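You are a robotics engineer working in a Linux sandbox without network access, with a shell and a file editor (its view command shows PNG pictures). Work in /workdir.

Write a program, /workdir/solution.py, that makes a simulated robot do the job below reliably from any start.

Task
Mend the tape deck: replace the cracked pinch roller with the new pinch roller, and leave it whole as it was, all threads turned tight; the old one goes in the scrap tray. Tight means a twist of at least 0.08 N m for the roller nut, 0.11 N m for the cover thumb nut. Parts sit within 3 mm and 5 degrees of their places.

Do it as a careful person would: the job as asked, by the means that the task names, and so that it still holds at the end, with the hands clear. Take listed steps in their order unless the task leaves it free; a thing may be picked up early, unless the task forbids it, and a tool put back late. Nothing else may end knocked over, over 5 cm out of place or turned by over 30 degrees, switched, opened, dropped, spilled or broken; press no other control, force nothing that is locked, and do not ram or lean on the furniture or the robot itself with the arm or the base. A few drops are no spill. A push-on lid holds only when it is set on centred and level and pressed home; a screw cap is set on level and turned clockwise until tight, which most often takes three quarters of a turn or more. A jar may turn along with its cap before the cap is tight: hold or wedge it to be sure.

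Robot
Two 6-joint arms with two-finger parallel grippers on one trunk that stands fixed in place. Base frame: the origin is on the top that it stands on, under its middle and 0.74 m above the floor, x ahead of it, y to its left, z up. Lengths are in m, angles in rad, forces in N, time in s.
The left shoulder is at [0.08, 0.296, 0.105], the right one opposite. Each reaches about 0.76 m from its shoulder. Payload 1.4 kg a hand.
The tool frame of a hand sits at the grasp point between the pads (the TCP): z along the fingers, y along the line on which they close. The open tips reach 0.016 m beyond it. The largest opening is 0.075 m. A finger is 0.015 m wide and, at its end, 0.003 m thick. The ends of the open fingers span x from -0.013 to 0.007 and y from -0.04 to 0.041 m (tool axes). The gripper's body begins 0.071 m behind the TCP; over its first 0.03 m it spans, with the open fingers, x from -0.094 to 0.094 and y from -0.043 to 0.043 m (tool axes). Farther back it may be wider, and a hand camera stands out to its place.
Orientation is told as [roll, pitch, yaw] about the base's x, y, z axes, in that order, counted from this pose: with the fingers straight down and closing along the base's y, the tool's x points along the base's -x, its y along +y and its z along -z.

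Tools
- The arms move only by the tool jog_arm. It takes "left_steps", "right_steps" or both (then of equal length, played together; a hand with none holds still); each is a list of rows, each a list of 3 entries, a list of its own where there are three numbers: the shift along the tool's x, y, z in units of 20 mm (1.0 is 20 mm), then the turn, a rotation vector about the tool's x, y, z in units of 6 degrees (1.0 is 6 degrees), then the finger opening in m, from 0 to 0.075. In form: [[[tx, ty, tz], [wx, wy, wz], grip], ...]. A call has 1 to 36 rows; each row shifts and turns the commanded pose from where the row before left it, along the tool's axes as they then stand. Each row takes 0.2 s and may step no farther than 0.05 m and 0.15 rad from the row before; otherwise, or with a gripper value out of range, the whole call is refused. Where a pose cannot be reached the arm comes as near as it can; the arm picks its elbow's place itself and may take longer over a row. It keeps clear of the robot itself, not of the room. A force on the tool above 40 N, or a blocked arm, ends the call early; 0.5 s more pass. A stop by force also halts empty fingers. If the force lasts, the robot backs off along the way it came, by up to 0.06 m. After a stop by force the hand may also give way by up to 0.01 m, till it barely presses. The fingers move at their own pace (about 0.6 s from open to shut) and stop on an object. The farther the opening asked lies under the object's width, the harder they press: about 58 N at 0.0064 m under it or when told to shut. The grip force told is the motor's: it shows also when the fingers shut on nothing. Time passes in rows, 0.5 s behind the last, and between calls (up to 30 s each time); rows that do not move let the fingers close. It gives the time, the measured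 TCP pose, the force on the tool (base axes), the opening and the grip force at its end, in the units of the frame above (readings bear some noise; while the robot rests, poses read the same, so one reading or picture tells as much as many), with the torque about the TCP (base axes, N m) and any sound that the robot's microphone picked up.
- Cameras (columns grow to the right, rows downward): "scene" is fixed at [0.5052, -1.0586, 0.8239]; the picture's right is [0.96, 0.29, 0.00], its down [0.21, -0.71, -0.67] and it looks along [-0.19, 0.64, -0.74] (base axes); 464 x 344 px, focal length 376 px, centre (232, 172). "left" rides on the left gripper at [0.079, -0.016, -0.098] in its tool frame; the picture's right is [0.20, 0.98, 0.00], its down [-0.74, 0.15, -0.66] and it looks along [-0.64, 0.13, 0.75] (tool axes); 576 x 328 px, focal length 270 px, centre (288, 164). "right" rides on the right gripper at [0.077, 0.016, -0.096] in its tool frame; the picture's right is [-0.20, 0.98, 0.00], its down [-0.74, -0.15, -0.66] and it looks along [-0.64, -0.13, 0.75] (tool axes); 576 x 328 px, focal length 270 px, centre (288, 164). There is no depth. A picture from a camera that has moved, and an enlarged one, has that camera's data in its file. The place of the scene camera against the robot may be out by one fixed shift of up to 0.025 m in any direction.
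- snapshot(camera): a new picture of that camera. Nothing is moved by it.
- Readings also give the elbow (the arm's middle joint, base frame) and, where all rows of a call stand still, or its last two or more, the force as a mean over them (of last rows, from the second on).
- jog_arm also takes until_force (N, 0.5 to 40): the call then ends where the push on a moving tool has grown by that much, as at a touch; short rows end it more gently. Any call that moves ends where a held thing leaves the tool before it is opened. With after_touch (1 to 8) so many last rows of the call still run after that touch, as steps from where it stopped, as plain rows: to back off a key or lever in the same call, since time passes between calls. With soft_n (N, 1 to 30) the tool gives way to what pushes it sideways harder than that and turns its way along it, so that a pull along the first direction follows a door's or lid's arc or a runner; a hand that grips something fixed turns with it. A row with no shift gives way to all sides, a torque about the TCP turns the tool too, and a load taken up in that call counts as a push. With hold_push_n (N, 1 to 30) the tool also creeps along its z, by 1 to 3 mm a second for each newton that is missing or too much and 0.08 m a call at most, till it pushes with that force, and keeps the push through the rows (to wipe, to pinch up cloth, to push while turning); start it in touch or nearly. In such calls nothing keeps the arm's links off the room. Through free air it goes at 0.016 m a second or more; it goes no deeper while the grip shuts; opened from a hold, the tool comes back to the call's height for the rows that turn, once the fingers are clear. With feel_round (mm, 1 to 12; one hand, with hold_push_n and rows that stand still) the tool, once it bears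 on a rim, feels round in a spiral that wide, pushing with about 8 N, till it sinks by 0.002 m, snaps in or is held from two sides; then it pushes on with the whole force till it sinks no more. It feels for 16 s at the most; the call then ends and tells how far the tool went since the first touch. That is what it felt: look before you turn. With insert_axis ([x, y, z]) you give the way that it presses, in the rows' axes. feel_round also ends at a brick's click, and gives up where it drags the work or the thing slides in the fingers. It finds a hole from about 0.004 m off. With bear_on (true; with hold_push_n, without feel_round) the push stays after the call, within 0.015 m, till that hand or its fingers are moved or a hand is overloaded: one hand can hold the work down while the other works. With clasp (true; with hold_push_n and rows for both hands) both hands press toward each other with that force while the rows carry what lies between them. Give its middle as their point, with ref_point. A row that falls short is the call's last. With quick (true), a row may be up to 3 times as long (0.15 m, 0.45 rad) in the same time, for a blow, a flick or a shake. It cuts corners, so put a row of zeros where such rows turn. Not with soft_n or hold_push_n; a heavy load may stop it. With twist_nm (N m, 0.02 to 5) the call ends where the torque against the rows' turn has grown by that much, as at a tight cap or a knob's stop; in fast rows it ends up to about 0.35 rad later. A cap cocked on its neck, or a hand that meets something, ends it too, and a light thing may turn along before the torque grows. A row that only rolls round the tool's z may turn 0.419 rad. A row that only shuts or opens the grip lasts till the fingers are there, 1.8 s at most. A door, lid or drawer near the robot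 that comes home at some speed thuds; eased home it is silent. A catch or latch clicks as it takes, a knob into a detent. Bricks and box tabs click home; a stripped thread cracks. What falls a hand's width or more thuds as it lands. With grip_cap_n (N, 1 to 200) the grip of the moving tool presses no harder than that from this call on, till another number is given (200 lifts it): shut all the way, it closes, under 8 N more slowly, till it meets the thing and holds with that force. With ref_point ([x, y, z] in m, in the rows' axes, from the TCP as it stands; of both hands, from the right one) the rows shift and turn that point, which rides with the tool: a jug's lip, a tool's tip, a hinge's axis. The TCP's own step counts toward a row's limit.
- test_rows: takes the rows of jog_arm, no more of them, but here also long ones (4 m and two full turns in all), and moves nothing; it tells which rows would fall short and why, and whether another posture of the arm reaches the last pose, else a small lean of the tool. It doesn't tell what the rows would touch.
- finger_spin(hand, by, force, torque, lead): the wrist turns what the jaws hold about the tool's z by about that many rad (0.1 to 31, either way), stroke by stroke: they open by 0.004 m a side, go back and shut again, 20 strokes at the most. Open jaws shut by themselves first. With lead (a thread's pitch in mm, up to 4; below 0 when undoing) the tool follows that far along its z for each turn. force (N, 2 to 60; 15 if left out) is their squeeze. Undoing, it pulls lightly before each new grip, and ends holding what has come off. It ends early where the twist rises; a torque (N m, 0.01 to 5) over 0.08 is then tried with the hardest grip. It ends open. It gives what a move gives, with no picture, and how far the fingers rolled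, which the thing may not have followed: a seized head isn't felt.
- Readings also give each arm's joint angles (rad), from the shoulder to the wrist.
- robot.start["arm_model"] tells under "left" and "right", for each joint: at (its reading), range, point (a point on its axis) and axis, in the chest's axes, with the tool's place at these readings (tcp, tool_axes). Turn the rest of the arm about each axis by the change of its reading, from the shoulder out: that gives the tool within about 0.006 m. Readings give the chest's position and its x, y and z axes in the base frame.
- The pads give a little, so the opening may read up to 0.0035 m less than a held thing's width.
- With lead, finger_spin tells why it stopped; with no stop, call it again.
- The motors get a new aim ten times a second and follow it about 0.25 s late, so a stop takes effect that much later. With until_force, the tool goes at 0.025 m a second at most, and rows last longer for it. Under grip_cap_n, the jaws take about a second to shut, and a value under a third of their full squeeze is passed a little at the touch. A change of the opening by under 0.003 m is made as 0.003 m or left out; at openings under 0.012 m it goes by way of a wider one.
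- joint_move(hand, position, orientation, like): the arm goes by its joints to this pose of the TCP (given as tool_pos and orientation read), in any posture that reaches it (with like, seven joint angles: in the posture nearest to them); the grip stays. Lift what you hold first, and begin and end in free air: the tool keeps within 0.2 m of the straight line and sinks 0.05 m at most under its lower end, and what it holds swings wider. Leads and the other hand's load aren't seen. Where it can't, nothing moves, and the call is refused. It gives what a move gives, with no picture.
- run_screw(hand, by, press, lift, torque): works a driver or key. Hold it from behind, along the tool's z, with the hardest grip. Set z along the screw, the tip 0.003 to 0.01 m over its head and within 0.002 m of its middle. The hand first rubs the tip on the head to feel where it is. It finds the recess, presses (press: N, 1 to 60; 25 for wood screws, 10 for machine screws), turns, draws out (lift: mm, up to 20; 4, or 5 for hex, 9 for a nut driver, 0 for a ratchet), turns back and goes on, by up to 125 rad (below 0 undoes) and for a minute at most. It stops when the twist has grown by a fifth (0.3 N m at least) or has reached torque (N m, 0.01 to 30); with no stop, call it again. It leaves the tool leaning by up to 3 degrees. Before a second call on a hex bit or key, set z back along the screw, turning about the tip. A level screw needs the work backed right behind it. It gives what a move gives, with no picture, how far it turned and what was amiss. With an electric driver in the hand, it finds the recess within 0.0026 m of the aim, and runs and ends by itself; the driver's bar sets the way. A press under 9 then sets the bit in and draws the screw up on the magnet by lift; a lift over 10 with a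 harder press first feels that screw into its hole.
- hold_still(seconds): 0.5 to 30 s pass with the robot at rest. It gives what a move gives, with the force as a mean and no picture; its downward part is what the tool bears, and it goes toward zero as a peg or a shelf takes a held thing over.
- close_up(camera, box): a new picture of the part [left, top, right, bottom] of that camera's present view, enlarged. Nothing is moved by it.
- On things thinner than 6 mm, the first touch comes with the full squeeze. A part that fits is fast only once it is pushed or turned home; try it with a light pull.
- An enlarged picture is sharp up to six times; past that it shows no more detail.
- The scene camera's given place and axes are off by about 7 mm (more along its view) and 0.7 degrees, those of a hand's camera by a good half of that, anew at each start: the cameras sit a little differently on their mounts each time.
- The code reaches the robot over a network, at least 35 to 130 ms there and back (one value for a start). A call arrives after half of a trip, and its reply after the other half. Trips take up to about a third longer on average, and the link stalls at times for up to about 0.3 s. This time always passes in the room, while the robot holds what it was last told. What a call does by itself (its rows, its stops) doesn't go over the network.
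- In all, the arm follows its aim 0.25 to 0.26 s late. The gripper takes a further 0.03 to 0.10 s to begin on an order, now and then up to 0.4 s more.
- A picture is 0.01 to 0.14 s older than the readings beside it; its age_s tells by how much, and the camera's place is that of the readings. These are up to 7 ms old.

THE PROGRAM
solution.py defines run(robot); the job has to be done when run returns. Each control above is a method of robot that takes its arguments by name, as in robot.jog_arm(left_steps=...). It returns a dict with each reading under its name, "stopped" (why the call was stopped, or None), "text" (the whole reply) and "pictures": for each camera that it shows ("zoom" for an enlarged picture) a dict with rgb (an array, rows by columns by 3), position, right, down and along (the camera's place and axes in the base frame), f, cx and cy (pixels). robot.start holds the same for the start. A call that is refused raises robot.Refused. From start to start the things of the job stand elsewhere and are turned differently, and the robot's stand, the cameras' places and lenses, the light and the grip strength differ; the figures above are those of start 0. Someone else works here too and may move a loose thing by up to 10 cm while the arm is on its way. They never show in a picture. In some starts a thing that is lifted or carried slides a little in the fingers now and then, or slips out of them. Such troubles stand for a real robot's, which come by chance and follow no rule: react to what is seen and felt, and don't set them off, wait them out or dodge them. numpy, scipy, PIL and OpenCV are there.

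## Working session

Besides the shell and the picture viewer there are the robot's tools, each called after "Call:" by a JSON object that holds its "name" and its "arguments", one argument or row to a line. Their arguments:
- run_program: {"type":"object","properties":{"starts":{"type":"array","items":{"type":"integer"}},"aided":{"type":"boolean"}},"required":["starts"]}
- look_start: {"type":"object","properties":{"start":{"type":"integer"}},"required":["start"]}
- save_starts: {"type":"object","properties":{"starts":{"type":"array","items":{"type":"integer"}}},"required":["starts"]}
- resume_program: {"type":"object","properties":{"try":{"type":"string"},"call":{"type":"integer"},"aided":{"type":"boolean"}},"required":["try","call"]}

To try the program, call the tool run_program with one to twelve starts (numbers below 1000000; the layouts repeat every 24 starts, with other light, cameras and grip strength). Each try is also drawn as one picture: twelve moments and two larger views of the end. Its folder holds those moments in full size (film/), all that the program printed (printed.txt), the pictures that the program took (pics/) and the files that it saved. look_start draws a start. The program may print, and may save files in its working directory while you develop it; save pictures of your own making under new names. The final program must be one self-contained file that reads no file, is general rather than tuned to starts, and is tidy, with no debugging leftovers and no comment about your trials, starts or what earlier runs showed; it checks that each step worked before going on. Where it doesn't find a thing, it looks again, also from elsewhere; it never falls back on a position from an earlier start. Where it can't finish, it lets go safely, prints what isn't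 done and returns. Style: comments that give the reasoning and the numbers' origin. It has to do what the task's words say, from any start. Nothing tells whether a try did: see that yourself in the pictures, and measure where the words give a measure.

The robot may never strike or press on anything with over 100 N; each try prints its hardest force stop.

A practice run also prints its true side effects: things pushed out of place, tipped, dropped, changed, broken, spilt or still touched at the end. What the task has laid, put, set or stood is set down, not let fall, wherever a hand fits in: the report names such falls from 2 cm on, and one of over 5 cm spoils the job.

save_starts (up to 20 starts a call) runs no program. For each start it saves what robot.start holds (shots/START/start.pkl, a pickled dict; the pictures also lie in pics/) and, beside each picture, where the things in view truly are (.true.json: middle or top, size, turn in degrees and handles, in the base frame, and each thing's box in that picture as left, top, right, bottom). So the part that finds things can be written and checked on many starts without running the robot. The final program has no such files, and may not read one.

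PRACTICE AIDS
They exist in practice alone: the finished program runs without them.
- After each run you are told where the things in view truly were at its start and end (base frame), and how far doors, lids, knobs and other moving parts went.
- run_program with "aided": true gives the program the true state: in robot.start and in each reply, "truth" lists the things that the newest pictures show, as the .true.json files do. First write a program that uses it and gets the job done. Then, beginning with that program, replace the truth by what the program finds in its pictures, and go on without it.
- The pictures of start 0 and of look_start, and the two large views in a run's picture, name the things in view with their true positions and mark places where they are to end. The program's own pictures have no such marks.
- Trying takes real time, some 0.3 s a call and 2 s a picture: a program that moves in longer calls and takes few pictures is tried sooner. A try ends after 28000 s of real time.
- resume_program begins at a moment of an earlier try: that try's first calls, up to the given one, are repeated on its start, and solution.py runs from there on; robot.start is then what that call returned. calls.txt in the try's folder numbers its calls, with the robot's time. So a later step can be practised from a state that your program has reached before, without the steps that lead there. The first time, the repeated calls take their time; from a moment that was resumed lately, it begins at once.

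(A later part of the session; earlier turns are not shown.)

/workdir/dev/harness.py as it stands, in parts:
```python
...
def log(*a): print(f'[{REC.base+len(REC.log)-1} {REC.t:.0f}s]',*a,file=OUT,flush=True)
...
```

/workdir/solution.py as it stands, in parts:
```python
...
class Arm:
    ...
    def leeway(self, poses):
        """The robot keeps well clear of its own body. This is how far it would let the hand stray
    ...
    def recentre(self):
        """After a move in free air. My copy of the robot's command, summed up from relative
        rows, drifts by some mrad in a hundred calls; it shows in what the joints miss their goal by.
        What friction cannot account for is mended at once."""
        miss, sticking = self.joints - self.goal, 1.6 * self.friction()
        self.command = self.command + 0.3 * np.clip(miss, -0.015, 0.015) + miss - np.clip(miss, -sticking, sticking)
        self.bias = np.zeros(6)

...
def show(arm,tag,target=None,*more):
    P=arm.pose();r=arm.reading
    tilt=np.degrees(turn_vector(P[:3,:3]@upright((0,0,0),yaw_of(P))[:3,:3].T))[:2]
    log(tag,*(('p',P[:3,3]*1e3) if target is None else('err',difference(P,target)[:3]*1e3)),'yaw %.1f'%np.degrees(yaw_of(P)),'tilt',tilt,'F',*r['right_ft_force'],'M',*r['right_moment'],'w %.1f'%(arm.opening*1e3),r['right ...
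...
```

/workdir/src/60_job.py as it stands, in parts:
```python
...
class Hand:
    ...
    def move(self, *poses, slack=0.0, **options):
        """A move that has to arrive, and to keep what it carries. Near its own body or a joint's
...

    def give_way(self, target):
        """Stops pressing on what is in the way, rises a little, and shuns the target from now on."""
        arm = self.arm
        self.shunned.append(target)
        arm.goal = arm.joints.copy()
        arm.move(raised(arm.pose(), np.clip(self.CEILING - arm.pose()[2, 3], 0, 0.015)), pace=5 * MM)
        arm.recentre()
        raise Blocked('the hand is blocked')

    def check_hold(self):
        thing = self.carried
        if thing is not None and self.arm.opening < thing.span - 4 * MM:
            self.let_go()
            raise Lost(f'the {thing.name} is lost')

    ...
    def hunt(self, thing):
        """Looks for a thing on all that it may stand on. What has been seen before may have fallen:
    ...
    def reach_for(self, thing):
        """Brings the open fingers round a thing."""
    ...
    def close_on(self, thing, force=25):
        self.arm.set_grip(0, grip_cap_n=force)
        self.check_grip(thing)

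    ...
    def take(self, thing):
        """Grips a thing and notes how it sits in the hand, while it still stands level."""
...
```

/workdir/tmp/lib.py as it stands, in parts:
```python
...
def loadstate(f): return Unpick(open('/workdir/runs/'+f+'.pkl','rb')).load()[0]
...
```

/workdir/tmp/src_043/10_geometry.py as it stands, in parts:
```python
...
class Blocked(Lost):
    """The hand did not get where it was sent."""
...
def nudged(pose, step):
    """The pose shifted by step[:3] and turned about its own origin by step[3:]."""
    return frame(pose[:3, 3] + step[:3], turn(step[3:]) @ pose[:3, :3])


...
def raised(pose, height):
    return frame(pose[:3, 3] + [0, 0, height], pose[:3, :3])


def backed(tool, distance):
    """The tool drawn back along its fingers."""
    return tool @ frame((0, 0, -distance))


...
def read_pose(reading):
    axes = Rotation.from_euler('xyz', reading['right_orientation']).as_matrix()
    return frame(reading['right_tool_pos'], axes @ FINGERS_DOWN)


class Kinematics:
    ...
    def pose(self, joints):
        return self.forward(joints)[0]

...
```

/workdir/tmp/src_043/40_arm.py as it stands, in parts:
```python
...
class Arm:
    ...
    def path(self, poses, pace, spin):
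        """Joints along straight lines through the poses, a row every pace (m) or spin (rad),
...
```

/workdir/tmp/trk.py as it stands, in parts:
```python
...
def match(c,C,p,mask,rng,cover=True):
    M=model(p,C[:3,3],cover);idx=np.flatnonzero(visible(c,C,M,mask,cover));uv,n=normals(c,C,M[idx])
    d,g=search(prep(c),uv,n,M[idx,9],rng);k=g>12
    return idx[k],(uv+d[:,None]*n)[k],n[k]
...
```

```bash
cd /workdir; cat tmp/t26.py | head -30; cat > tmp/t61.py <<'E'
import sys,re,glob,ast
import numpy as np
run=sys.argv[1]
for d in sorted(glob.glob(f'runs/{run}_start*')):
    try: L=open(d+'/trace.txt').read().splitlines()
    except Exception: continue
    sec=None;out={}
    for l in L:
        m=re.match(r'\[(\d+) \d+s\] (.*)',l)
        if not m: continue
        t=m[2]
        if t.startswith('====='): sec=t[6:8].strip()
        elif t.startswith('turned') and sec in('10','12','13'): out.setdefault(sec,[]).append([float(t.split()[1])])
        elif t.startswith("[('") and sec in out:
            T=ast.literal_eval(t)
            want={'10':(.31,-.397),'12':(.249,-.331),'13':(.348,-.43)}[sec]
            T=min(T,key=lambda x:np.hypot(x[1][0]-want[0],x[1][1]-want[1]))
            out[sec][-1]+=[T[2],T[1][2]]
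    print(d[-3:])
    for k,v in out.items(): print('   ',k,' '.join('%.2f:%d'%(r[0],r[1]) if len(r)>1 else '%.2f'%r[0] for r in v))
E
python3 tmp/t61.py 047
```

```text
import re,glob,sys,ast
for d in sorted(glob.glob(f'runs/{sys.argv[1]}_start*')):
    txt=open(d+'/trace.txt').read()
    print(d)
    for part in txt.split('=====')[1:]:
        if 'screw on' not in part[:20]: continue
        name=part.split('\n')[0][12:]
        seq=[]
        for l in part.split('\n'):
            m=re.search(r"\[\(.*\)\]",l)
            t=re.search(r'turned ([\d.-]+)',l)
            if t: seq.append('t'+t[1])
            if m:
                items=eval(m[0],{"np":__import__("numpy")})
                w=re.search(r'wrench (\S+)',l)
                pick=[i for i in items if i[1][2]>0.09]
                pick=sorted(pick,key=lambda i:i[1][0]);
                if pick:
                    i=pick[-1] if 'right' in name else pick[0]
                    seq.append(('w%s:'%w[1] if w else '')+'%d'%i[2])
        print('  ',name[:12],' '.join(seq[:2]),'...',' '.join(s for s in seq[-22:]))
278
    10 0.68:-34 1.37:77 2.05:-170 2.74:-57 3.42:57 4.11:172 4.79:-71 5.48:42 6.03:-151
    12 0.70:-51 1.40:55 2.10:161 2.80:-93 3.50:13 4.20:120 4.91:-132 5.61:-25 6.01:-169
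    13 0.68:-57 1.35:62 2.03:180 2.70:-63 3.38:55 4.05:-179 4.72:-63 5.40:54 6.07:-179
284
287
    10 0.68:-75 1.37:35 2.05:146 2.74:-101 3.42:12 4.10:127 4.79:-113 5.47:-1 6.02:169
    12 0.70:-51 1.40:56 2.10:164 2.80:-89 3.50:18 4.20:125 4.90:-127 5.61:-21 6.06:177
    13 0.68:-56 1.35:67 2.03:-180 2.70:-64 3.38:53 4.06:175 4.73:-69 5.41:48 6.08:-179
288
    10 0.69:-13 1.39:103 2.08:-146 2.77:-38 3.46:70 4.15:179 4.84:-74 5.53:34 5.99:-127
    12 0.71:-56 1.42:46 2.12:151 2.83:-103 3.54:4 4.25:113 4.96:-139 5.67:-32 6.07:-168
    13 0.68:-55 1.35:68 2.03:-176 2.70:-60 3.38:65 4.05:178 4.73:-66 5.41:52 5.97:-141
289
    10 0.68:-30 1.37:81 2.05:-165 2.73:-50 3.41:67 4.09:-177 4.78:-66 5.46:47 6.06:-145
    12 0.70:-53 1.40:53 2.10:159 2.80:-94 3.50:14 4.20:121 4.89:-131 5.59:-23 6.01:-170
    13 0.67:-54 1.33:74 2.00:-167 2.67:-47 3.34:74 4.01:-168 4.67:-47 5.34:74 6.01:-167 6.10:176
290
    10 0.68:-20 1.37:97 2.05:-145 2.73:-34 3.42:78 4.10:-169 4.79:-54 5.47:69 6.04:-137
    12 0.71:-57 1.42:43 2.13:149 2.84:-104 3.54:5 4.25:112 4.96:-139 5.67:-31 6.07:-169
    13 0.68:-76 1.37:34 2.05:146 2.73:-100 3.42:15 4.10:138 4.78:-110 5.46:2 6.14:132 6.16:132
291
    10 0.69:-74 1.38:35 2.07:143 2.77:-107 3.46:3 4.15:114 4.84:-135 5.53:-24 6.03:176
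    12 0.71:-55 1.42:49 2.13:152 2.84:-103 3.55:5 4.26:113 4.97:-139 5.67:-31 6.07:-167
    13 0.68:-27 1.35:91 2.03:-148 2.70:-32 3.38:84 4.05:-157 4.73:-40 5.41:77 6.08:-160 6.11:-160
292
    10 0.68:-86 1.37:30 2.05:145 2.74:-103 3.42:10 4.10:124 4.79:-122 5.47:-5 6.02:159
    12 0.71:-57 1.42:45 2.13:151 2.83:-101 3.54:6 4.25:115 4.96:-137 5.66:-30 6.07:-170
    13 0.67:-51 1.35:70 2.02:-173 2.70:-55 3.38:65 4.05:-180 4.73:-64 5.40:54 6.06:-175
293
    10 0.68:-44 1.37:73 2.05:-177 2.74:-65 3.42:49 4.10:163 4.79:-80 5.47:36 6.03:-162
    12 0.70:-50 1.40:57 2.10:165 2.80:-88 3.50:19 4.20:126 4.90:-128 5.61:-24 6.01:-167
    13 0.68:-81 1.37:33 2.05:144 2.73:-103 3.42:11 4.10:127 4.78:-112 5.46:0 6.12:152
294
    10 0.68:-42 1.37:73 2.05:-176 2.74:-63 3.42:50 4.10:164 4.79:-82 5.47:35 6.02:-159
    12 0.70:-51 1.40:56 2.10:163 2.80:-90 3.50:16 4.20:125 4.90:-129 5.61:-24 6.02:-174
    13 0.68:-36 1.37:75 2.05:-171 2.73:-56 3.41:60 4.10:177 4.78:-72 5.46:41 6.00:-152
307
    10 0.69:-23 1.38:88 2.08:-160 2.77:-47 3.46:68 4.16:178 4.85:-73 5.54:36 6.01:-132
    12 0.72:-128 1.43:-26 2.15:77 2.87:-177 3.58:-69 4.30:39 5.02:146 5.73:-106 6.13:125
    13 0.69:-78 1.37:33 2.05:146 2.74:-101 3.42:13 4.10:131 4.78:-113 5.47:-1 6.04:171
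331
    10 0.69:-29 1.39:81 2.08:-169 2.77:-59 3.47:52 4.16:165 4.85:-82 5.54:32 6.04:-139
    12 0.72:-122 1.43:-22 2.15:79 2.87:-177 3.58:-70 4.30:38 5.01:146 5.73:-109 6.11:128
    13 0.68:23 1.37:137 2.05:-111 2.74:1 3.42:115 4.10:-130 4.79:-14 5.47:102 6.05:-101
```

```bash
cd /workdir; cat > tmp/t62.py <<'E'
import sys,re,ast
d=sys.argv[1];on=False
for l in open(f'runs/{d}/trace.txt'):
    if '===== 13' in l or '===== 12' in l and len(sys.argv)>2: on=True
    if not on: continue
    if '=====' in l: print('\n'+l.strip()); continue
    m=re.match(r'\[(\d+) \d+s\] wrench (\S+) p \[\s*(\S+)\s+(\S+)\s+(\S+?)\s*\] yaw (\S+) tilt (\[.*?\]) F (\S+ \S+ \S+) M (\S+ \S+) \S+ w (\S+) (\S+) (.*)',l)
    if m:
        T=ast.literal_eval(m[12]); print('%s%s y%s %s'%('L' if float(m[3])<0 else 'R',m[2],m[6],','.join('%d'%t[2] for t in T)),end=' | ')
    m=re.match(r'\[(\d+) \d+s\] TT (.*)',l)
    if m: print(m[2],end=' | ')
E
for s in 288 278 307; do python3 tmp/t62.py 047_start$s; echo; done; grep -h '!!' runs/047_start*/trace.txt | sed 's/^\[[0-9]* [0-9]*s\] *//; s/row [0-9]*/row N/' | cut -c1-110 | sort | uniq -c | sort -rn | head
```

```text
[795 1257s] ===== 13 screw on the right thumb nut
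R0.08 y64.5 -180,-147 | R0.00 y58.7 -180,-153 | R0.01 y53.1 -180,-159 | R0.05 y47.6 -180,-164 | R0.04 y42.1 -180,-170 | R0.03 y36.7 -180,-175 | R0.06 y31.3 -180,179 | R0.01 y26.1 -180,174 | R0.04 y21.0 -180,169 | R0.04 y15.9 -180,164 | R0.05 y10.9 -180,159 | R0.06 y5.8 -180,154 | R0.03 y0.7 -180,149 | R0.06 y-4.0 -180,144 | R0.05 y-8.8 -180,139 | R0.08 y-13.8 -180,135 | R0.03 y-18.6 -180,130 | R0.09 y-23.2 -180,125 | R0.08 y-27.7 -180,121 | R0.09 y-32.1 -180,117 | R0.10 y-36.9 -180,112 | R0.20 y-41.1 -180,110 | R0.10 y-45.7 -180,110 | R0.02 y-50.8 -180,110 | R-0.03 y-56.6 -180,110 | R0.17 y-61.3 -180,110 | R0.20 y-65.0 -180,110 | R0.24 y-68.9 -180,110 | R0.25 y-73.1 -180,110 | 
[926 1482s] ===== 14 tighten the thumb nuts in turn
L0.09 y80.9 -180,110 | L0.25 y77.6 180,110 | L0.29 y74.6 178,110 | R0.17 y66.3 178,110 | R0.10 y61.5 178,110 | R0.04 y56.4 178,110 | R-0.03 y50.6 178,110 | R0.18 y46.2 178,110 | R0.27 y42.8 178,110 | R0.30 y39.5 178,109 | 
[952 1524s] ===== TEST left thumb nut
-0.06 85.6 178.0 | -0.05 83.6 178.0 | 0.00 81.8 178.0 | 0.09 80.3 178.0 | 0.12 79.0 178.0 | 0.13 78.3 178.0 | 0.19 77.8 178.0 | 0.18 77.3 177.0 | 0.18 76.9 177.0 | 0.19 76.3 177.0 | 0.17 75.8 176.0 | 0.17 75.5 176.0 | 0.23 75.0 176.0 | 0.13 74.6 175.0 | 0.24 74.3 175.0 | 0.25 73.9 175.0 | 
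[992 1563s] ===== TEST right thumb nut
0.08 70.5 109.0 | 0.22 70.0 109.0 | 0.29 69.7 109.0 | 0.30 69.5 109.0 | 0.26 69.2 109.0 | 0.26 68.7 109.0 | 0.25 68.2 108.0 | 0.27 67.8 108.0 | 0.13 66.6 107.0 | 0.06 65.1 106.0 | 0.06 63.7 104.0 | 0.08 62.4 103.0 | 0.15 61.5 102.0 | 0.13 60.4 101.0 | 0.09 59.2 100.0 | 0.08 58.3 99.0 | 

[593 1025s] ===== 13 screw on the right thumb nut
R0.13 y66.4 177,177 | R0.16 y62.2 177,173 | R0.21 y58.3 177,169 | R0.26 y54.8 177,166 | R0.21 y51.0 177,166 | R0.19 y46.8 177,165 | R0.16 y42.0 177,165 | R0.03 y36.6 177,165 | R0.04 y31.6 177,165 | R0.22 y27.8 177,165 | R0.31 y24.6 177,163 | R0.36 y21.6 177,161 | 
[703 1218s] ===== 14 tighten the thumb nuts in turn
L0.09 y80.4 177,161 | L0.20 y76.2 177,161 | L0.31 y73.0 176,161 | L0.38 y70.0 174,161 | R0.02 y65.5 174,161 | R0.05 y60.3 174,158 | R0.03 y54.9 174,155 | R0.06 y49.7 174,149 | R0.06 y44.3 174,144 | R0.06 y39.2 174,139 | R0.08 y34.2 174,134 | R0.13 y29.3 174,129 | R0.08 y24.4 174,124 | R0.05 y19.5 174,119 | R0.11 y14.7 174,115 | R0.07 y10.1 174,110 | R0.15 y5.5 174,106 | L0.00 y80.2 174,106 | L0.14 y75.5 174,106 | L0.28 y72.4 174,106 | L0.31 y69.5 173,106 | R0.31 y67.9 173,105 | R0.29 y64.6 173,105 | 
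[759 1302s] ===== TEST left thumb nut
-0.06 85.6 173.0 | 0.16 85.0 173.0 | 0.11 84.0 173.0 | 0.14 82.8 173.0 | 0.06 81.3 173.0 | 0.01 79.6 173.0 | 0.03 78.0 173.0 | 0.04 76.6 173.0 | 0.06 75.6 173.0 | 0.16 74.6 173.0 | 0.16 73.7 173.0 | 0.28 73.5 172.0 | 0.23 73.3 172.0 | 0.23 73.0 172.0 | 0.24 72.6 172.0 | 0.15 71.9 171.0 | 
[799 1341s] ===== TEST right thumb nut
0.05 71.2 105.0 | 0.29 70.8 105.0 | 0.29 70.5 105.0 | 0.32 70.4 105.0 | 0.33 70.1 104.0 | 0.29 69.9 104.0 | 0.26 69.7 104.0 | 0.34 69.6 104.0 | 

[664 1070s] ===== 13 screw on the right thumb nut
R0.08 y64.4 114,166 | R0.09 y59.9 114,162 | R0.13 y55.6 114,157 | R0.20 y51.8 114,154 | R0.23 y48.4 114,151 | R0.30 y45.4 114,148 | R0.31 y42.6 114,145 | 
[766 1252s] ===== 14 tighten the thumb nuts in turn
L0.25 y81.7 112,145 | L0.30 y78.8 110,145 | R0.07 y63.9 110,140 | R0.10 y58.9 110,135 | R0.07 y53.9 110,130 | R0.05 y48.9 110,125 | R0.07 y44.4 110,121 | R0.10 y39.8 110,116 | R0.07 y35.4 110,112 | R0.08 y30.9 110,107 | R0.11 y26.5 110,103 | R0.07 y22.0 110,98 | R0.11 y17.6 110,94 | R0.15 y13.4 110,90 | R0.13 y9.1 110,86 | L0.15 y80.5 109,86 | L0.36 y77.5 109,86 | L0.41 y74.6 107,86 | R-0.02 y63.7 107,86 | R0.13 y59.2 107,86 | R0.34 y55.9 107,86 | R0.37 y53.1 107,85 | 
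[817 1330s] ===== TEST left thumb nut
-0.01 84.6 107.0 | 0.08 83.1 107.0 | 0.08 81.9 107.0 | 0.11 80.6 107.0 | 0.12 79.8 107.0 | 0.21 79.2 107.0 | 0.19 78.8 106.0 | 0.17 78.3 106.0 | 0.22 78.0 106.0 | 0.17 77.5 106.0 | 0.21 77.1 105.0 | 0.25 76.7 105.0 | 0.26 76.4 105.0 | 0.17 76.0 104.0 | 0.28 75.7 104.0 | 0.22 75.4 104.0 | 
[856 1366s] ===== TEST right thumb nut
-0.03 69.3 85.0 | 0.12 68.2 85.0 | 0.08 66.9 85.0 | 0.02 65.4 85.0 | 0.04 64.0 85.0 | 0.07 62.3 85.0 | 0.07 60.9 85.0 | 0.10 59.6 85.0 | 0.15 58.7 85.0 | 0.21 58.3 85.0 | 0.20 58.1 85.0 | 0.20 57.7 85.0 | 0.27 57.7 85.0 | 0.27 57.6 85.0 | 0.23 57.2 85.0 | 0.30 57.2 85.0 | 
     33 !! jog_arm {'stopped': 'stopped in row N (right hand): the torque grew by the amount asked; the commanded pose
      5 !! jog_arm {'right hand out of reach, approached as far as the arm can': "row N (row 1: the arm would meet the
      2 !! jog_arm {'stopped': 'stopped in row N (right hand): the held thing left the tool; the commanded pose is now
```

```bash
cd /workdir; cat > tmp/ld.py <<'E'
import pickle
class U(pickle.Unpickler):
    def find_class(s,m,n):
        try: return super().find_class(m,n)
        except Exception: return type(n,(),{})
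def load(d): return U(open(f'/workdir/runs/{d}/log.pkl','rb')).load()
E
python3 - <<'E'
import sys,glob,re,collections
sys.path.insert(0,'/workdir/tmp')
from ld import load
C=collections.Counter();K=collections.Counter()
for d in sorted(glob.glob('/workdir/runs/047_start*')):
    L=load(d.split('/')[-1])
    for i,(n,k,r) in enumerate(L):
        for key in r: K[key]+=1
        t=r.get('text','')
        for line in t.split('\n'):
            C[re.sub(r'[-\d.]+','#',line)[:60]]+=1
print(K)
for k,v in C.most_common(70): print(v,k)
E
```

```text
Counter({'stopped': 9841, 'text': 9841, 'truth': 9841, 'pictures': 9841, 'state': 9829, 'time': 6741, 'left_tool_pos': 6741, 'left_orientation': 6741, 'left_ft_force': 6741, 'left_moment': 6741, 'left_width': 6741, 'left_grip_force': 6741, 'left_joint angles': 6741, 'left_elbow': 6741, 'right_tool_pos': 6741, 'right_orientation': 6741, 'right_ft_force': 6741, 'right_moment': 6741, 'right_width': 6741, 'right_grip_force': 6741, 'right_joint angles': 6741, 'right_elbow': 6741, 'chest position': 6741, 'chest axes': 6741, "right joints allow a turn about the tool's z of": 6729, 'left_mean force': 1921, 'right_mean force': 1921, 'taken': 1786, '3.49 times; it has an f, cx and cy of its own': 772, 'every row is in reach': 409, '3.51 times; it has an f, cx and cy of its own': 85, 'right hand would fall short': 29, 'arm_model': 12, '2.59 times; it has an f, cx and cy of its own': 7, 'stopped in row 17 (right hand)': 6, 'stopped in row 13 (right hand)': 6, 'right hand out of reach, approached as far as the arm can': 5, 'stopped in row 14 (right hand)': 5, '2.60 times; it has an f, cx and cy of its own': 4, 'stopped in row 18 (right hand)': 4, 'stopped in row 19 (right hand)': 2, 'stopped in row 16 (right hand)': 2, 'stopped in row 12 (right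 hand)': 2, 'stopped in row 3 (right hand)': 2, 'stopped in row 15 (right hand)': 2, '3.38 times; it has an f, cx and cy of its own': 2, 'stopped in row 20 (right hand)': 1, '3.45 times; it has an f, cx and cy of its own': 1, 'stopped in row 10 (right hand)': 1, 'stopped in row 5 (right hand)': 1, 'stopped in row 4 (right hand)': 1, '2.58 times; it has an f, cx and cy of its own': 1, '3.29 times; it has an f, cx and cy of its own': 1, '3.28 times; it has an f, cx and cy of its own': 1, '3.31 times; it has an f, cx and cy of its own': 1, '3.39 times; it has an f, cx and cy of its own': 1})
6741 time: #
6741 left_tool_pos: [#, #, #]
6741 left_orientation: [#, #, #]
6741 left_ft_force: [#, #, #]
6741 left_moment: [#, #, #]
6741 left_width: #
6741 left_grip_force: #
6741 left_joint angles: [#, #, #, #, #, #, #]
6741 left_elbow: [#, #, #]
6741 right_tool_pos: [#, #, #]
6741 right_orientation: [#, #, #]
6741 right_ft_force: [#, #, #]
6741 right_moment: [#, #, #]
6741 right_width: #
6741 right_grip_force: #
6741 right_joint angles: [#, #, #, #, #, #, #]
6741 right_elbow: [#, #, #]
6741 chest position: [#, #, #]
6741 chest axes: [[#, #, #], [#, #, #], [#, #, #]]
6729 right joints allow a turn about the tool's z of: [#, #]
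1921 left_mean force: [#, #, #]
1921 right_mean force: [#, #, #]
1786 taken
876 # times; it has an f, cx and cy of its own
409 every row is in reach
33 stopped in row # (right hand): the torque grew by the amount
13 right hand would fall short: row #, #, #, #, # (row #: the a
7 right hand would fall short: row # (row #: the arm would mee
5 right hand would fall short: row #, #, #, #, #, #, #, #, #, 
5 right hand out of reach, approached as far as the arm can: r
2 stopped in row # (right hand): the held thing left the tool;
1 right hand would fall short: row #, #, # (row #: the arm wou
1 right hand would fall short: row #, #, #, #, #, #, #, #, # (
1 right hand would fall short: row #, # (row #: the arm would 
1 right hand would fall short: row #, #, #, #, #, #, # (row #:
```

```bash
cd /workdir; awk '/===== 8/{f=1} f' runs/047_start284/trace.txt | cut -c1-250 | head -90; cat runs/047_start284/calls.txt | tail -45 | cut -c1-150
```

```text
[284 575s] ===== 8 put on the new roller
[284 575s] HUNT new roller
[286 578s] MISS err [-1.8  0.7  6.5] yaw 132.7 tilt [ 14.  -34.4] F 0.2 0.5 -0.2 M 0.0 0.0 -0.02 w 47.0 0.1
[288 585s]   look 0.00 0 [0. 0. 0.] [0. 0. 0.]
[288 585s]   search new roller 0.47 [-412.6   69.5   13. ]
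[288 585s]   search new roller 0.11 [-177.6  136.5   81.5]
[288 585s]   search new roller 0.00 [-130.6  137.5   86.5]
[288 585s]   search new roller -1.00 [-575.6 -200.5  123.1]
[291 589s]   look 0.95 53 [ 3.2  0.5 -1.2] [-0.2 -1.1  0.3]
[291 589s]   search new roller 0.86 [-403.2   69.6   13. ]
[291 589s]   search new roller 0.19 [-94.2 188.6  81.5]
[291 589s]   search new roller 0.25 [-105.2  151.6   86.5]
[291 589s]   search new roller 0.00 [-28.2 110.6 123.1]
[292 589s]   fit new roller 0.89 129/145 [-402.1   68.8    2.2] d [ 1.2 -0.8  2.2] [ 0.  0. -0.] 
[298 589s] chose room 10 lean 30 roll -109
[301 599s]   look 0.00 0 [0. 0. 0.] [0. 0. 0.]
[301 599s]   search new roller 0.98 [-405.    69.8   15.2]
[302 599s]   fit new roller 0.99 144/145 [-405.1   69.9    5.4] d [-0.1  0.1  3.1] [ 0.  0. -0.] 
[302 599s]   fit new roller 0.99 144/145 [-405.1   69.9    5.4] d [-3.1  1.1  3.1] [ 0.  0. -0.] 
[304 602s]     pulse [-2.8 -1.6 -0.1  0.2] [ 15.3  -0.  -26.2  -0. ] [  7.9  -1.1 -13.9   4.2] [1.63, 1.13, 1.44, 1.5]
[305 603s]     pulse [-1.2 -1.  -0.1  0.5] [  7.4   0.  -12.1  -0. ] [  5.1  -1.2 -11.5  -2.2] [1.68, 1.13, 1.46, 1.5]
[305 603s] at new roller err [-0.   0.5  0.4] yaw 24.7 tilt [-13.6  28.2] F 2.0 -0.6 0.5 M -0.01 -0.05 -0.04 w 47.0 0.1
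[308 605s]   fit new roller 0.90 112/145 [-406.7   69.3    5.4] d [-1.5 -0.7 -0. ] [-0.  0. -0.] 
[308 605s] holds p [-401.2   72.1   23.1] yaw 24.9 tilt [-13.7  28.1] F 2.1 -0.3 1.9 M -0.04 -0.06 0.02 w 31.1 20.8 held [-3.9  0.  18.4]
[311 605s] chose room 8 lean 31 roll 67
[312 607s]    !! jog_arm {'right hand out of reach, approached as far as the arm can': "row 1 (row 1: the arm would meet the robot's body; short by 0.009 m and 0.017 rad)"}
[313 608s]    !! jog_arm {'right hand out of reach, approached as far as the arm can': "row 1 (row 1: the arm would meet the robot's body; short by 0.012 m and 0.0 rad)"}
[314 609s]    !! jog_arm {'right hand out of reach, approached as far as the arm can': "row 1 (row 1: the arm would meet the robot's body; short by 0.013 m and 0.0 rad)"}
[314 609s] MISS err [   2.6   -6.9 -124.9] yaw 23.3 tilt [-15.8  27.6] F 0.4 -0.9 -1.9 M 0.04 -0.02 0.03 w 31.1 20.9
[315 610s]    !! jog_arm {'right hand out of reach, approached as far as the arm can': "row 1 (row 1: the arm would meet the robot's body; short by 0.011 m and 0.017 rad)"}
[315 610s] LOST t(point + [0, 0, 0.012], yaw))
    ~~~~~~~~~~~^^^^^^^^^^^^^^^^^^^^^^^^^^^^^^^^^^^^^^^^^^^^^
  File "solution.py", line 1218, in travel
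    self.move(up, pace=0.015)
    ~~~~~~~~~^^^^^^^^^^^^^^^^
  File "solution.py", line 1182, in move
    self.give_way(poses[-1])
    ~~~~~~~~~~~~~^^^^^^^^^^^
  File "solution.py", line 1191, in give_way
    raise Blocked('the hand is blocked')
<run_path>.Blocked: the hand is blocked

[330 617s]    !! jog_arm {'right hand out of reach, approached as far as the arm can': "row 1 (row 1: the arm would meet the robot's body; short by 0.024 m and 0.035 rad)"}
[330 617s] er, 90 * DEG)),
                                      ~~~~~~~~~~^^^^^^^^^^^^^^^^^^^^^^^^^^^
  File "solution.py", line 1839, in mount
    self.hand.shift(part, lambda: self.hand.put_on(yaw),
    ~~~~~~~~~~~~~~~^^^^^^^^^^^^^^^^^^^^^^^^^^^^^^^^^^^^^
                    lambda: part.on_pin() and part.place[2, 3] < part.rest + 2.5 * MM)
                    ^^^^^^^^^^^^^^^^^^^^^^^^^^^^^^^^^^^^^^^^^^^^^^^^^^^^^^^^^^^^^^^^^^
  File "solution.py", line 1668, in shift
    self.set_down()
    ~~~~~~~~~~~~~^^
  File "solution.py", line 1554, in set_down
    yaw = heading(self.choose(ways, thing, point[2], lambda pose: raised(pose, 0.03)) @ thing.held)
                  ~~~~~~~~~~~^^^^^^^^^^^^^^^^^^^^^^^^^^^^^^^^^^^^^^^^^^^^^^^^^^^^^^^^
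  File "solution.py", line 1270, in choose
    raise Cramped(f'the hand has no room at the {thing.name}')
<run_path>.Cramped: the hand has no room at the new roller

286 577.9 s jog_arm
287 585.2 s jog_arm
288 585.4 s snapshot
289 586.9 s test_rows
290 588.9 s jog_arm
291 589.1 s snapshot
292 590.3 s close_up
293 591.2 s test_rows
294 591.8 s test_rows
295 592.1 s test_rows
296 592.4 s test_rows
297 592.8 s test_rows
298 593.0 s test_rows
299 595.9 s jog_arm
300 599.0 s jog_arm
301 599.1 s snapshot
302 599.3 s close_up
303 601.2 s jog_arm
304 602.3 s jog_arm
305 603.4 s jog_arm
306 605.1 s jog_arm
307 605.2 s snapshot
308 605.4 s close_up
309 605.8 s test_rows
310 606.0 s test_rows
311 606.4 s test_rows
312 607.4 s jog_arm
313 608.3 s jog_arm
314 609.2 s jog_arm
315 610.1 s jog_arm
316 610.4 s test_rows
317 610.6 s test_rows
318 610.8 s test_rows
319 611.0 s test_rows
320 611.3 s test_rows
321 611.6 s test_rows
322 611.9 s test_rows
323 612.1 s test_rows
324 612.3 s test_rows
325 612.5 s test_rows
326 612.7 s test_rows
327 612.9 s test_rows
328 614.9 s jog_arm
329 616.0 s jog_arm
330 616.9 s jog_arm
```

View /workdir/runs/047_start284/film.png

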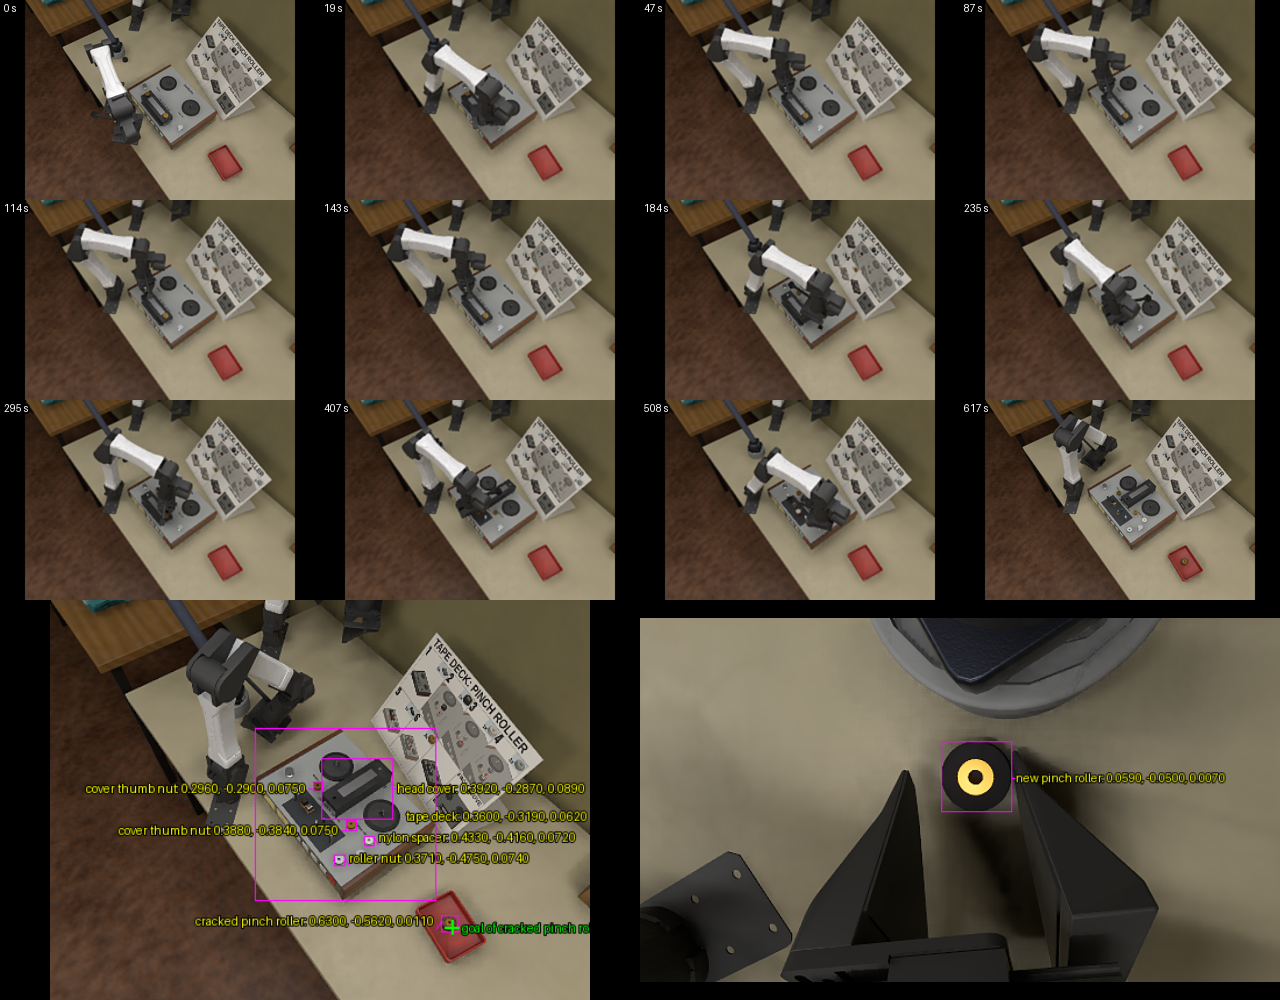

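```bash
cd /workdir; cat dev/build.sh; cat > dev/e30.py <<'E'
def probe(robot,arm,tag):
    P=read_pose(arm.reading);R=P[:3,:3]
    log('PROBE',tag,'tcp',P[:3,3]*1e3,'joints',np.round(arm.joints,3).tolist(),'cmd-j',(arm.command-arm.joints)*1e3)
    dirs={'up':(0,0,1),'down':(0,0,-1),'+x':(1,0,0),'-x':(-1,0,0),'+y':(0,1,0),'-y':(0,-1,0),'back':-R[:,2],'tool+x':R[:,0],'tool-x':-R[:,0],'tool+y':R[:,1],'tool-y':-R[:,1]}
    for k,d in dirs.items():
        step=(R.T@np.array(d,float)*0.003/0.02).tolist()
        t=robot.test_rows(right_steps=[[step,[0,0,0],float(arm.grip)]]*30)['text']
        log('   ',k,t[:200].replace('\n',' '))
    for k in range(3):
        for s in(1,-1):
            w=(np.eye(3)[k]*s/6).tolist()
            t=robot.test_rows(right_steps=[[[0,0,0],w,float(arm.grip)]]*12)['text']
            log('    turn',k,s,t[:120].replace('\n',' '))
def main(robot):
    job=loadstate('047_start284/s7');hand=job.hand;arm=hand.arm
    hand.hunt(job.new_roller)
    hand.reach_for(job.new_roller)
    probe(robot,arm,'open')
    hand.close_on(job.new_roller)
    probe(robot,arm,'shut')
    arm.move(raised(arm.pose(),0.12),pace=0.015)
    probe(robot,arm,'after up')
E
dev/build.sh dev/e30.py
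```

```text
#!/bin/bash
cd /workdir; cat src/[0-6]*.py dev/harness.py "$@" > solution.py; python3 -m py_compile solution.py && echo built
built
```

Call:
{"name": "resume_program", "arguments": {
  "try": "047_start284",
  "call": 284,
  "aided": true
}}

```text
start 284: the program ran to its end; ended at 621 s after 79 calls; force stops 0; side effects: deck roller is still touched; picture: runs/048_start284/film.png
truly, at the start (base frame, m): new pinch roller middle [0.063, -0.047, 0.007], turned -149.0 degrees; head cover middle [0.298, -0.381, 0.089], turned -45.0 degrees; cover thumb nut middle [0.249, -0.331, 0.116], turned -45.0 degrees; cover thumb nut middle [0.347, -0.43, 0.116], turned -71.0 degrees; deck scrap top [0.631, -0.566, 0.004], turned -55.0 degrees; tape deck middle [0.36, -0.319, 0.062], turned -45.0 degrees
truly, at the end (base frame, m): new pinch roller middle [0.062, -0.046, 0.124], turned -149.0 degrees; nylon spacer middle [0.433, -0.416, 0.072], turned -47.0 degrees; head cover middle [0.392, -0.287, 0.089], turned 45.0 degrees; roller nut middle [0.371, -0.475, 0.074], turned -163.0 degrees; cover thumb nut middle [0.296, -0.29, 0.075], turned -148.0 degrees; cover thumb nut middle [0.388, -0.384, 0.075], turned -166.0 degrees; cracked pinch roller middle [0.63, -0.562, 0.011], turned 0.0 degrees; deck scrap top [0.631, -0.568, 0.004], turned -55.0 degrees; tape deck middle [0.36, -0.319, 0.062], turned -45.0 degrees
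```

```bash
cd /workdir; cut -c1-240 runs/048_start284/trace.txt | head -100
```

```text
[284 0s] HUNT new roller
[288 585s]   look 0.00 0 [0. 0. 0.] [0. 0. 0.]
[288 585s]   search new roller 0.48 [-413.6   69.5   13. ]
[288 585s]   search new roller 0.11 [-176.6  137.5   81.5]
[288 585s]   search new roller 0.00 [-128.6  148.5   86.5]
[288 585s]   search new roller -1.00 [-575.6 -200.5  123.1]
[291 589s]   look 0.95 53 [ 3.2  0.5 -1.2] [-0.2 -1.1  0.3]
[291 589s]   search new roller 0.86 [-403.2   69.6   13. ]
[291 589s]   search new roller 0.19 [-92.2 189.6  81.5]
[291 589s]   search new roller 0.24 [-105.2  151.6   86.5]
[291 589s]   search new roller 0.00 [-21.2 111.6 123.1]
[292 589s]   fit new roller 0.90 131/145 [-402.    68.6    2.6] d [ 1.3 -1.   2.6] [ 0.  0. -0.] 
[298 589s] chose room 10 lean 30 roll -109
[301 599s]   look 0.00 0 [0. 0. 0.] [0. 0. 0.]
[301 599s]   search new roller 0.98 [-405.    69.6   15.6]
[302 599s]   fit new roller 1.00 145/145 [-404.7   69.6    5.3] d [ 0.2 -0.   2.7] [0. 0. 0.] 
[302 599s]   fit new roller 1.00 145/145 [-404.7   69.6    5.3] d [-2.8  1.   2.7] [ 0.  0. -0.] 
[304 602s]     pulse [-2.5 -2.  -0.1  0.4] [ 14.4   0.  -24.1  -0. ] [  7.3  -3.9 -13.5   2. ] [1.62, 1.13, 1.44, 1.5]
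[305 603s]     pulse [-0.8 -1.9 -0.1  0.6] [  7.1   5.6 -10.6  -0. ] [ 2.7  1.9 -5.3  2. ] [1.73, 1.28, 1.64, 1.5]
[306 604s]     pulse [-0.3 -1.3 -0.3  0.7] [ 3.8  4.7 -5.2 -0. ] [ 3.   0.1 -5.8  1.1] [1.75, 1.46, 1.62, 1.5]
[307 605s]     pulse [ 0.4 -1.  -0.4  0.8] [ 0.   5.2  0.  -0. ] [-0.2  0.5 -0.4 -1.3] [1.75, 1.65, 1.62, 1.5]
[308 606s]     pulse [ 0.4 -0.8 -0.5  0.7] [-0.   4.6  0.   0. ] [ 10.2  10.5 -16.9 -10.4] [1.75, 1.42, 1.62, 1.5]
[309 607s]     pulse [ 1.4  2.6 -0.9  0.3] [-8.  -8.5 17.7  0. ] [-5.8 -9.6 10.1 -1.5] [1.8, 1.37, 1.91, 1.5]
[310 608s]     pulse [ 0.8  0.3 -0.5  0.2] [-4.3  0.   7.3  0. ] [-2.   1.5  4.5  0.4] [1.85, 1.37, 2.01, 1.5]
[310 608s] at new roller err [-0.3 -0.3  0.4] yaw 24.9 tilt [-13.8  27.5] F 1.2 -0.7 1.4 M 0.04 -0.02 0.01 w 47.0 0.2
[310 608s] PROBE open tcp [ 61.7 -42.3  23. ] joints [1.07, 0.102, 2.35, 0.768, 1.037, 1.407] cmd-j [ 4.2 -0.9  7.7 -1.9  1.7  2.6]
[311 608s]     up every row is in reach
[312 608s]     down every row is in reach
[313 608s]     +x every row is in reach
[314 608s]     -x right hand would fall short: row 7, 8, 9, 12, 14, 17, 20, 21, 23, 25, 28, 30 (row 7: the arm would meet the robot's body; short by 0.003 m and 0.0 rad; no clear posture reaches the last pose from here
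[315 608s]     +y right hand would fall short: row 18, 19, 20, 21, 24, 26, 28, 29 (row 18: the arm would meet the robot's body; short by 0.003 m and 0.0 rad; no clear posture reaches the last pose from here; it does wi
[316 608s]     -y every row is in reach
[317 608s]     back every row is in reach
[318 608s]     tool+x right hand would fall short: row 6, 8, 10, 12, 13, 14, 20, 21, 25, 26, 30 (row 6: the arm would meet the robot's body; short by 0.003 m and 0.0 rad; no clear posture reaches the last pose from here)
[319 608s]     tool-x every row is in reach
[320 608s]     tool+y every row is in reach
[321 608s]     tool-y right hand would fall short: row 30 (row 30: the arm would meet the robot's body; short by 0.003 m and 0.0 rad; no clear posture reaches the last pose from here; it does with the tool turned by [-0.20
[322 608s]     turn 0 1 every row is in reach
[323 608s]     turn 0 -1 every row is in reach
[324 608s]     turn 1 1 every row is in reach
[325 608s]     turn 1 -1 every row is in reach
[326 608s]     turn 2 1 every row is in reach
[327 608s]     turn 2 -1 every row is in reach
[328 612s] PROBE shut tcp [ 61.6 -42.3  23. ] joints [1.07, 0.103, 2.35, 0.767, 1.035, 1.406] cmd-j [ 4.8 -1.7  7.4 -1.5  3.6  3.5]
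[329 612s]     up every row is in reach
[330 612s]     down every row is in reach
[331 612s]     +x every row is in reach
[332 612s]     -x right hand would fall short: row 7, 8, 9, 12, 14, 17, 20, 21, 23, 25, 28, 30 (row 7: the arm would meet the robot's body; short by 0.003 m and 0.0 rad; no clear posture reaches the last pose from here
[333 612s]     +y right hand would fall short: row 18, 19, 20, 21, 24, 26, 28, 29 (row 18: the arm would meet the robot's body; short by 0.003 m and 0.0 rad; another posture of the arm reaches the last pose)
[334 612s]     -y every row is in reach
[335 612s]     back every row is in reach
[336 612s]     tool+x right hand would fall short: row 6, 8, 10, 12, 13, 14, 20, 21, 25, 26, 30 (row 6: the arm would meet the robot's body; short by 0.003 m and 0.0 rad; no clear posture reaches the last pose from here)
[337 612s]     tool-x every row is in reach
[338 612s]     tool+y every row is in reach
[339 612s]     tool-y every row is in reach
[340 612s]     turn 0 1 every row is in reach
[341 612s]     turn 0 -1 every row is in reach
[342 612s]     turn 1 1 every row is in reach
[343 612s]     turn 1 -1 every row is in reach
[344 612s]     turn 2 1 every row is in reach
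[345 612s]     turn 2 -1 every row is in reach
[346 618s] PROBE after up tcp [ 62.5 -43.1 141.3] joints [1.067, -0.072, 2.015, 1.289, 1.039, 1.403] cmd-j [ 3.1 -7.4  1.1 -5.3 -3.7  3.5]
[347 618s]     up right hand would fall short: row 22, 24, 26, 28, 30 (row 22: joint 4 at its end (1 is at the shoulder); short by 0.004 m and 0.0 rad; no clear posture reaches the last pose from here; it does with the
[348 618s]     down every row is in reach
[349 618s]     +x every row is in reach
[350 618s]     -x every row is in reach
[351 618s]     +y every row is in reach
[352 618s]     -y every row is in reach
[353 618s]     back right hand would fall short: row 20, 22, 24, 26, 28, 30 (row 20: joint 4 at its end (1 is at the shoulder); short by 0.005 m and 0.0 rad; no clear posture reaches the last pose from here; it does with
[354 618s]     tool+x right hand would fall short: row 26, 30 (row 26: the arm would meet the robot's body; short by 0.003 m and 0.0 rad; no clear posture reaches the last pose from here)
[355 618s]     tool-x every row is in reach
[356 618s]     tool+y every row is in reach
[357 618s]     tool-y every row is in reach
[358 618s]     turn 0 1 every row is in reach
[359 618s]     turn 0 -1 every row is in reach
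[360 618s]     turn 1 1 every row is in reach
[361 618s]     turn 1 -1 every row is in reach
[362 618s]     turn 2 1 every row is in reach
[363 618s]     turn 2 -1 every row is in reach
```

```bash
cd /workdir; python3 - <<'E'
p='src/60_job.py';s=open(p).read()
old=s[s.index("    def give_way(self, target):"):s.index("    def check_hold(self):")]
new='''    def give_way(self, target):
        """Stops pressing on what is in the way, rises a little, and shuns the target from now on.
        Close by its own body the robot may refuse the way up; the hand then draws back or aside."""
        arm = self.arm
        self.shunned.append(target)
        arm.goal = arm.joints.copy()
        up = raised(arm.pose(), np.clip(self.CEILING - arm.pose()[2, 3], 0, 0.015))
        sides = np.vstack([np.eye(6)[:2], -np.eye(6)[:2]])
        ways = [up, backed(arm.pose(), 0.02), *(nudged(up, 0.015 * side) for side in sides)]
        arm.move(next((way for way in ways if arm.leeway([way]) >= 0), up))
        arm.recentre()
        raise Blocked('the hand is blocked')

'''
open(p,'w').write(s.replace(old,new))
E
grep -n "def backed" -A4 src/10_geometry.py; grep -n "def nudged" -A5 src/10_geometry.py
dev/build.sh dev/e30.py; cp solution.py tmp/devbuild.py
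python3 - <<'E'
import sys,os,pickle,numpy as np
os.chdir('/tmp')
g={'__name__':'x'};exec(open('/workdir/tmp/devbuild.py').read(),g)
sys.path.insert(0,'/workdir/tmp');from ld import load
L=load('047_start284');reply=L[314][2]
class Fake:
    start=reply;Refused=Exception;n=0
    def test_rows(s,right_steps):
        s.n+=1;print('test',len(right_steps),np.round(right_steps[0][0],2));return {'text':'right hand would fall short: row 1 (row 1' if s.n<3 else 'every row is in reach'}
    def jog_arm(s,right_steps,**k):
        print('jog',np.round([r[0] for r in right_steps],2).tolist(),k);return dict(reply,stopped=None,text='')
g['REC']=g['Rec'](Fake())
job=g['loadstate']('047_start284/s7');arm=job.hand.arm;arm.take(reply);arm.command=arm.joints.copy()
try: job.hand.give_way(arm.pose())
except g['Blocked'] as e: print('ok',e)
E
dev/final.sh; python3 tmp/lint.py; cp solution.py tmp/final_049.py; cp -r src tmp/src_049; grep -c "DEV\|log(\|show(\|open(" solution.py
```

```text
129:def backed(tool, distance):
130-    """The tool drawn back along its fingers."""
131-    return tool @ frame((0, 0, -distance))
132-
133-
81:def nudged(pose, step):
82-    """The pose shifted by step[:3] and turned about its own origin by step[3:]."""
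83-    return frame(pose[:3, 3] + step[:3], turn(step[3:]) @ pose[:3, :3])
84-
85-
86-def difference(pose, other):
built
test 11 [ 0.4 -0.  -0.6]
test 11 [-0.  0. -1.]
test 11 [-0.2 -0.3 -1. ]
jog [[-0.16, -0.59, -1.3], [-0.07, 0.4, 0.0], [0.03, -0.16, 0.3]] {}
ok the hand is blocked
final built
never read: ['run']
undefined: []
unused in lying ['propped']
long: [] lines 1867
['        colour = cv2.GaussianBlur(np.log(self.colour + 20), (0, 0), 0.8)', "        print('The pinch roller is replaced, and all three nuts are tight.')", "        print(f'Stopped: {trouble}. Not done:', '; '.join(name for name, _ in steps))"]
1
```

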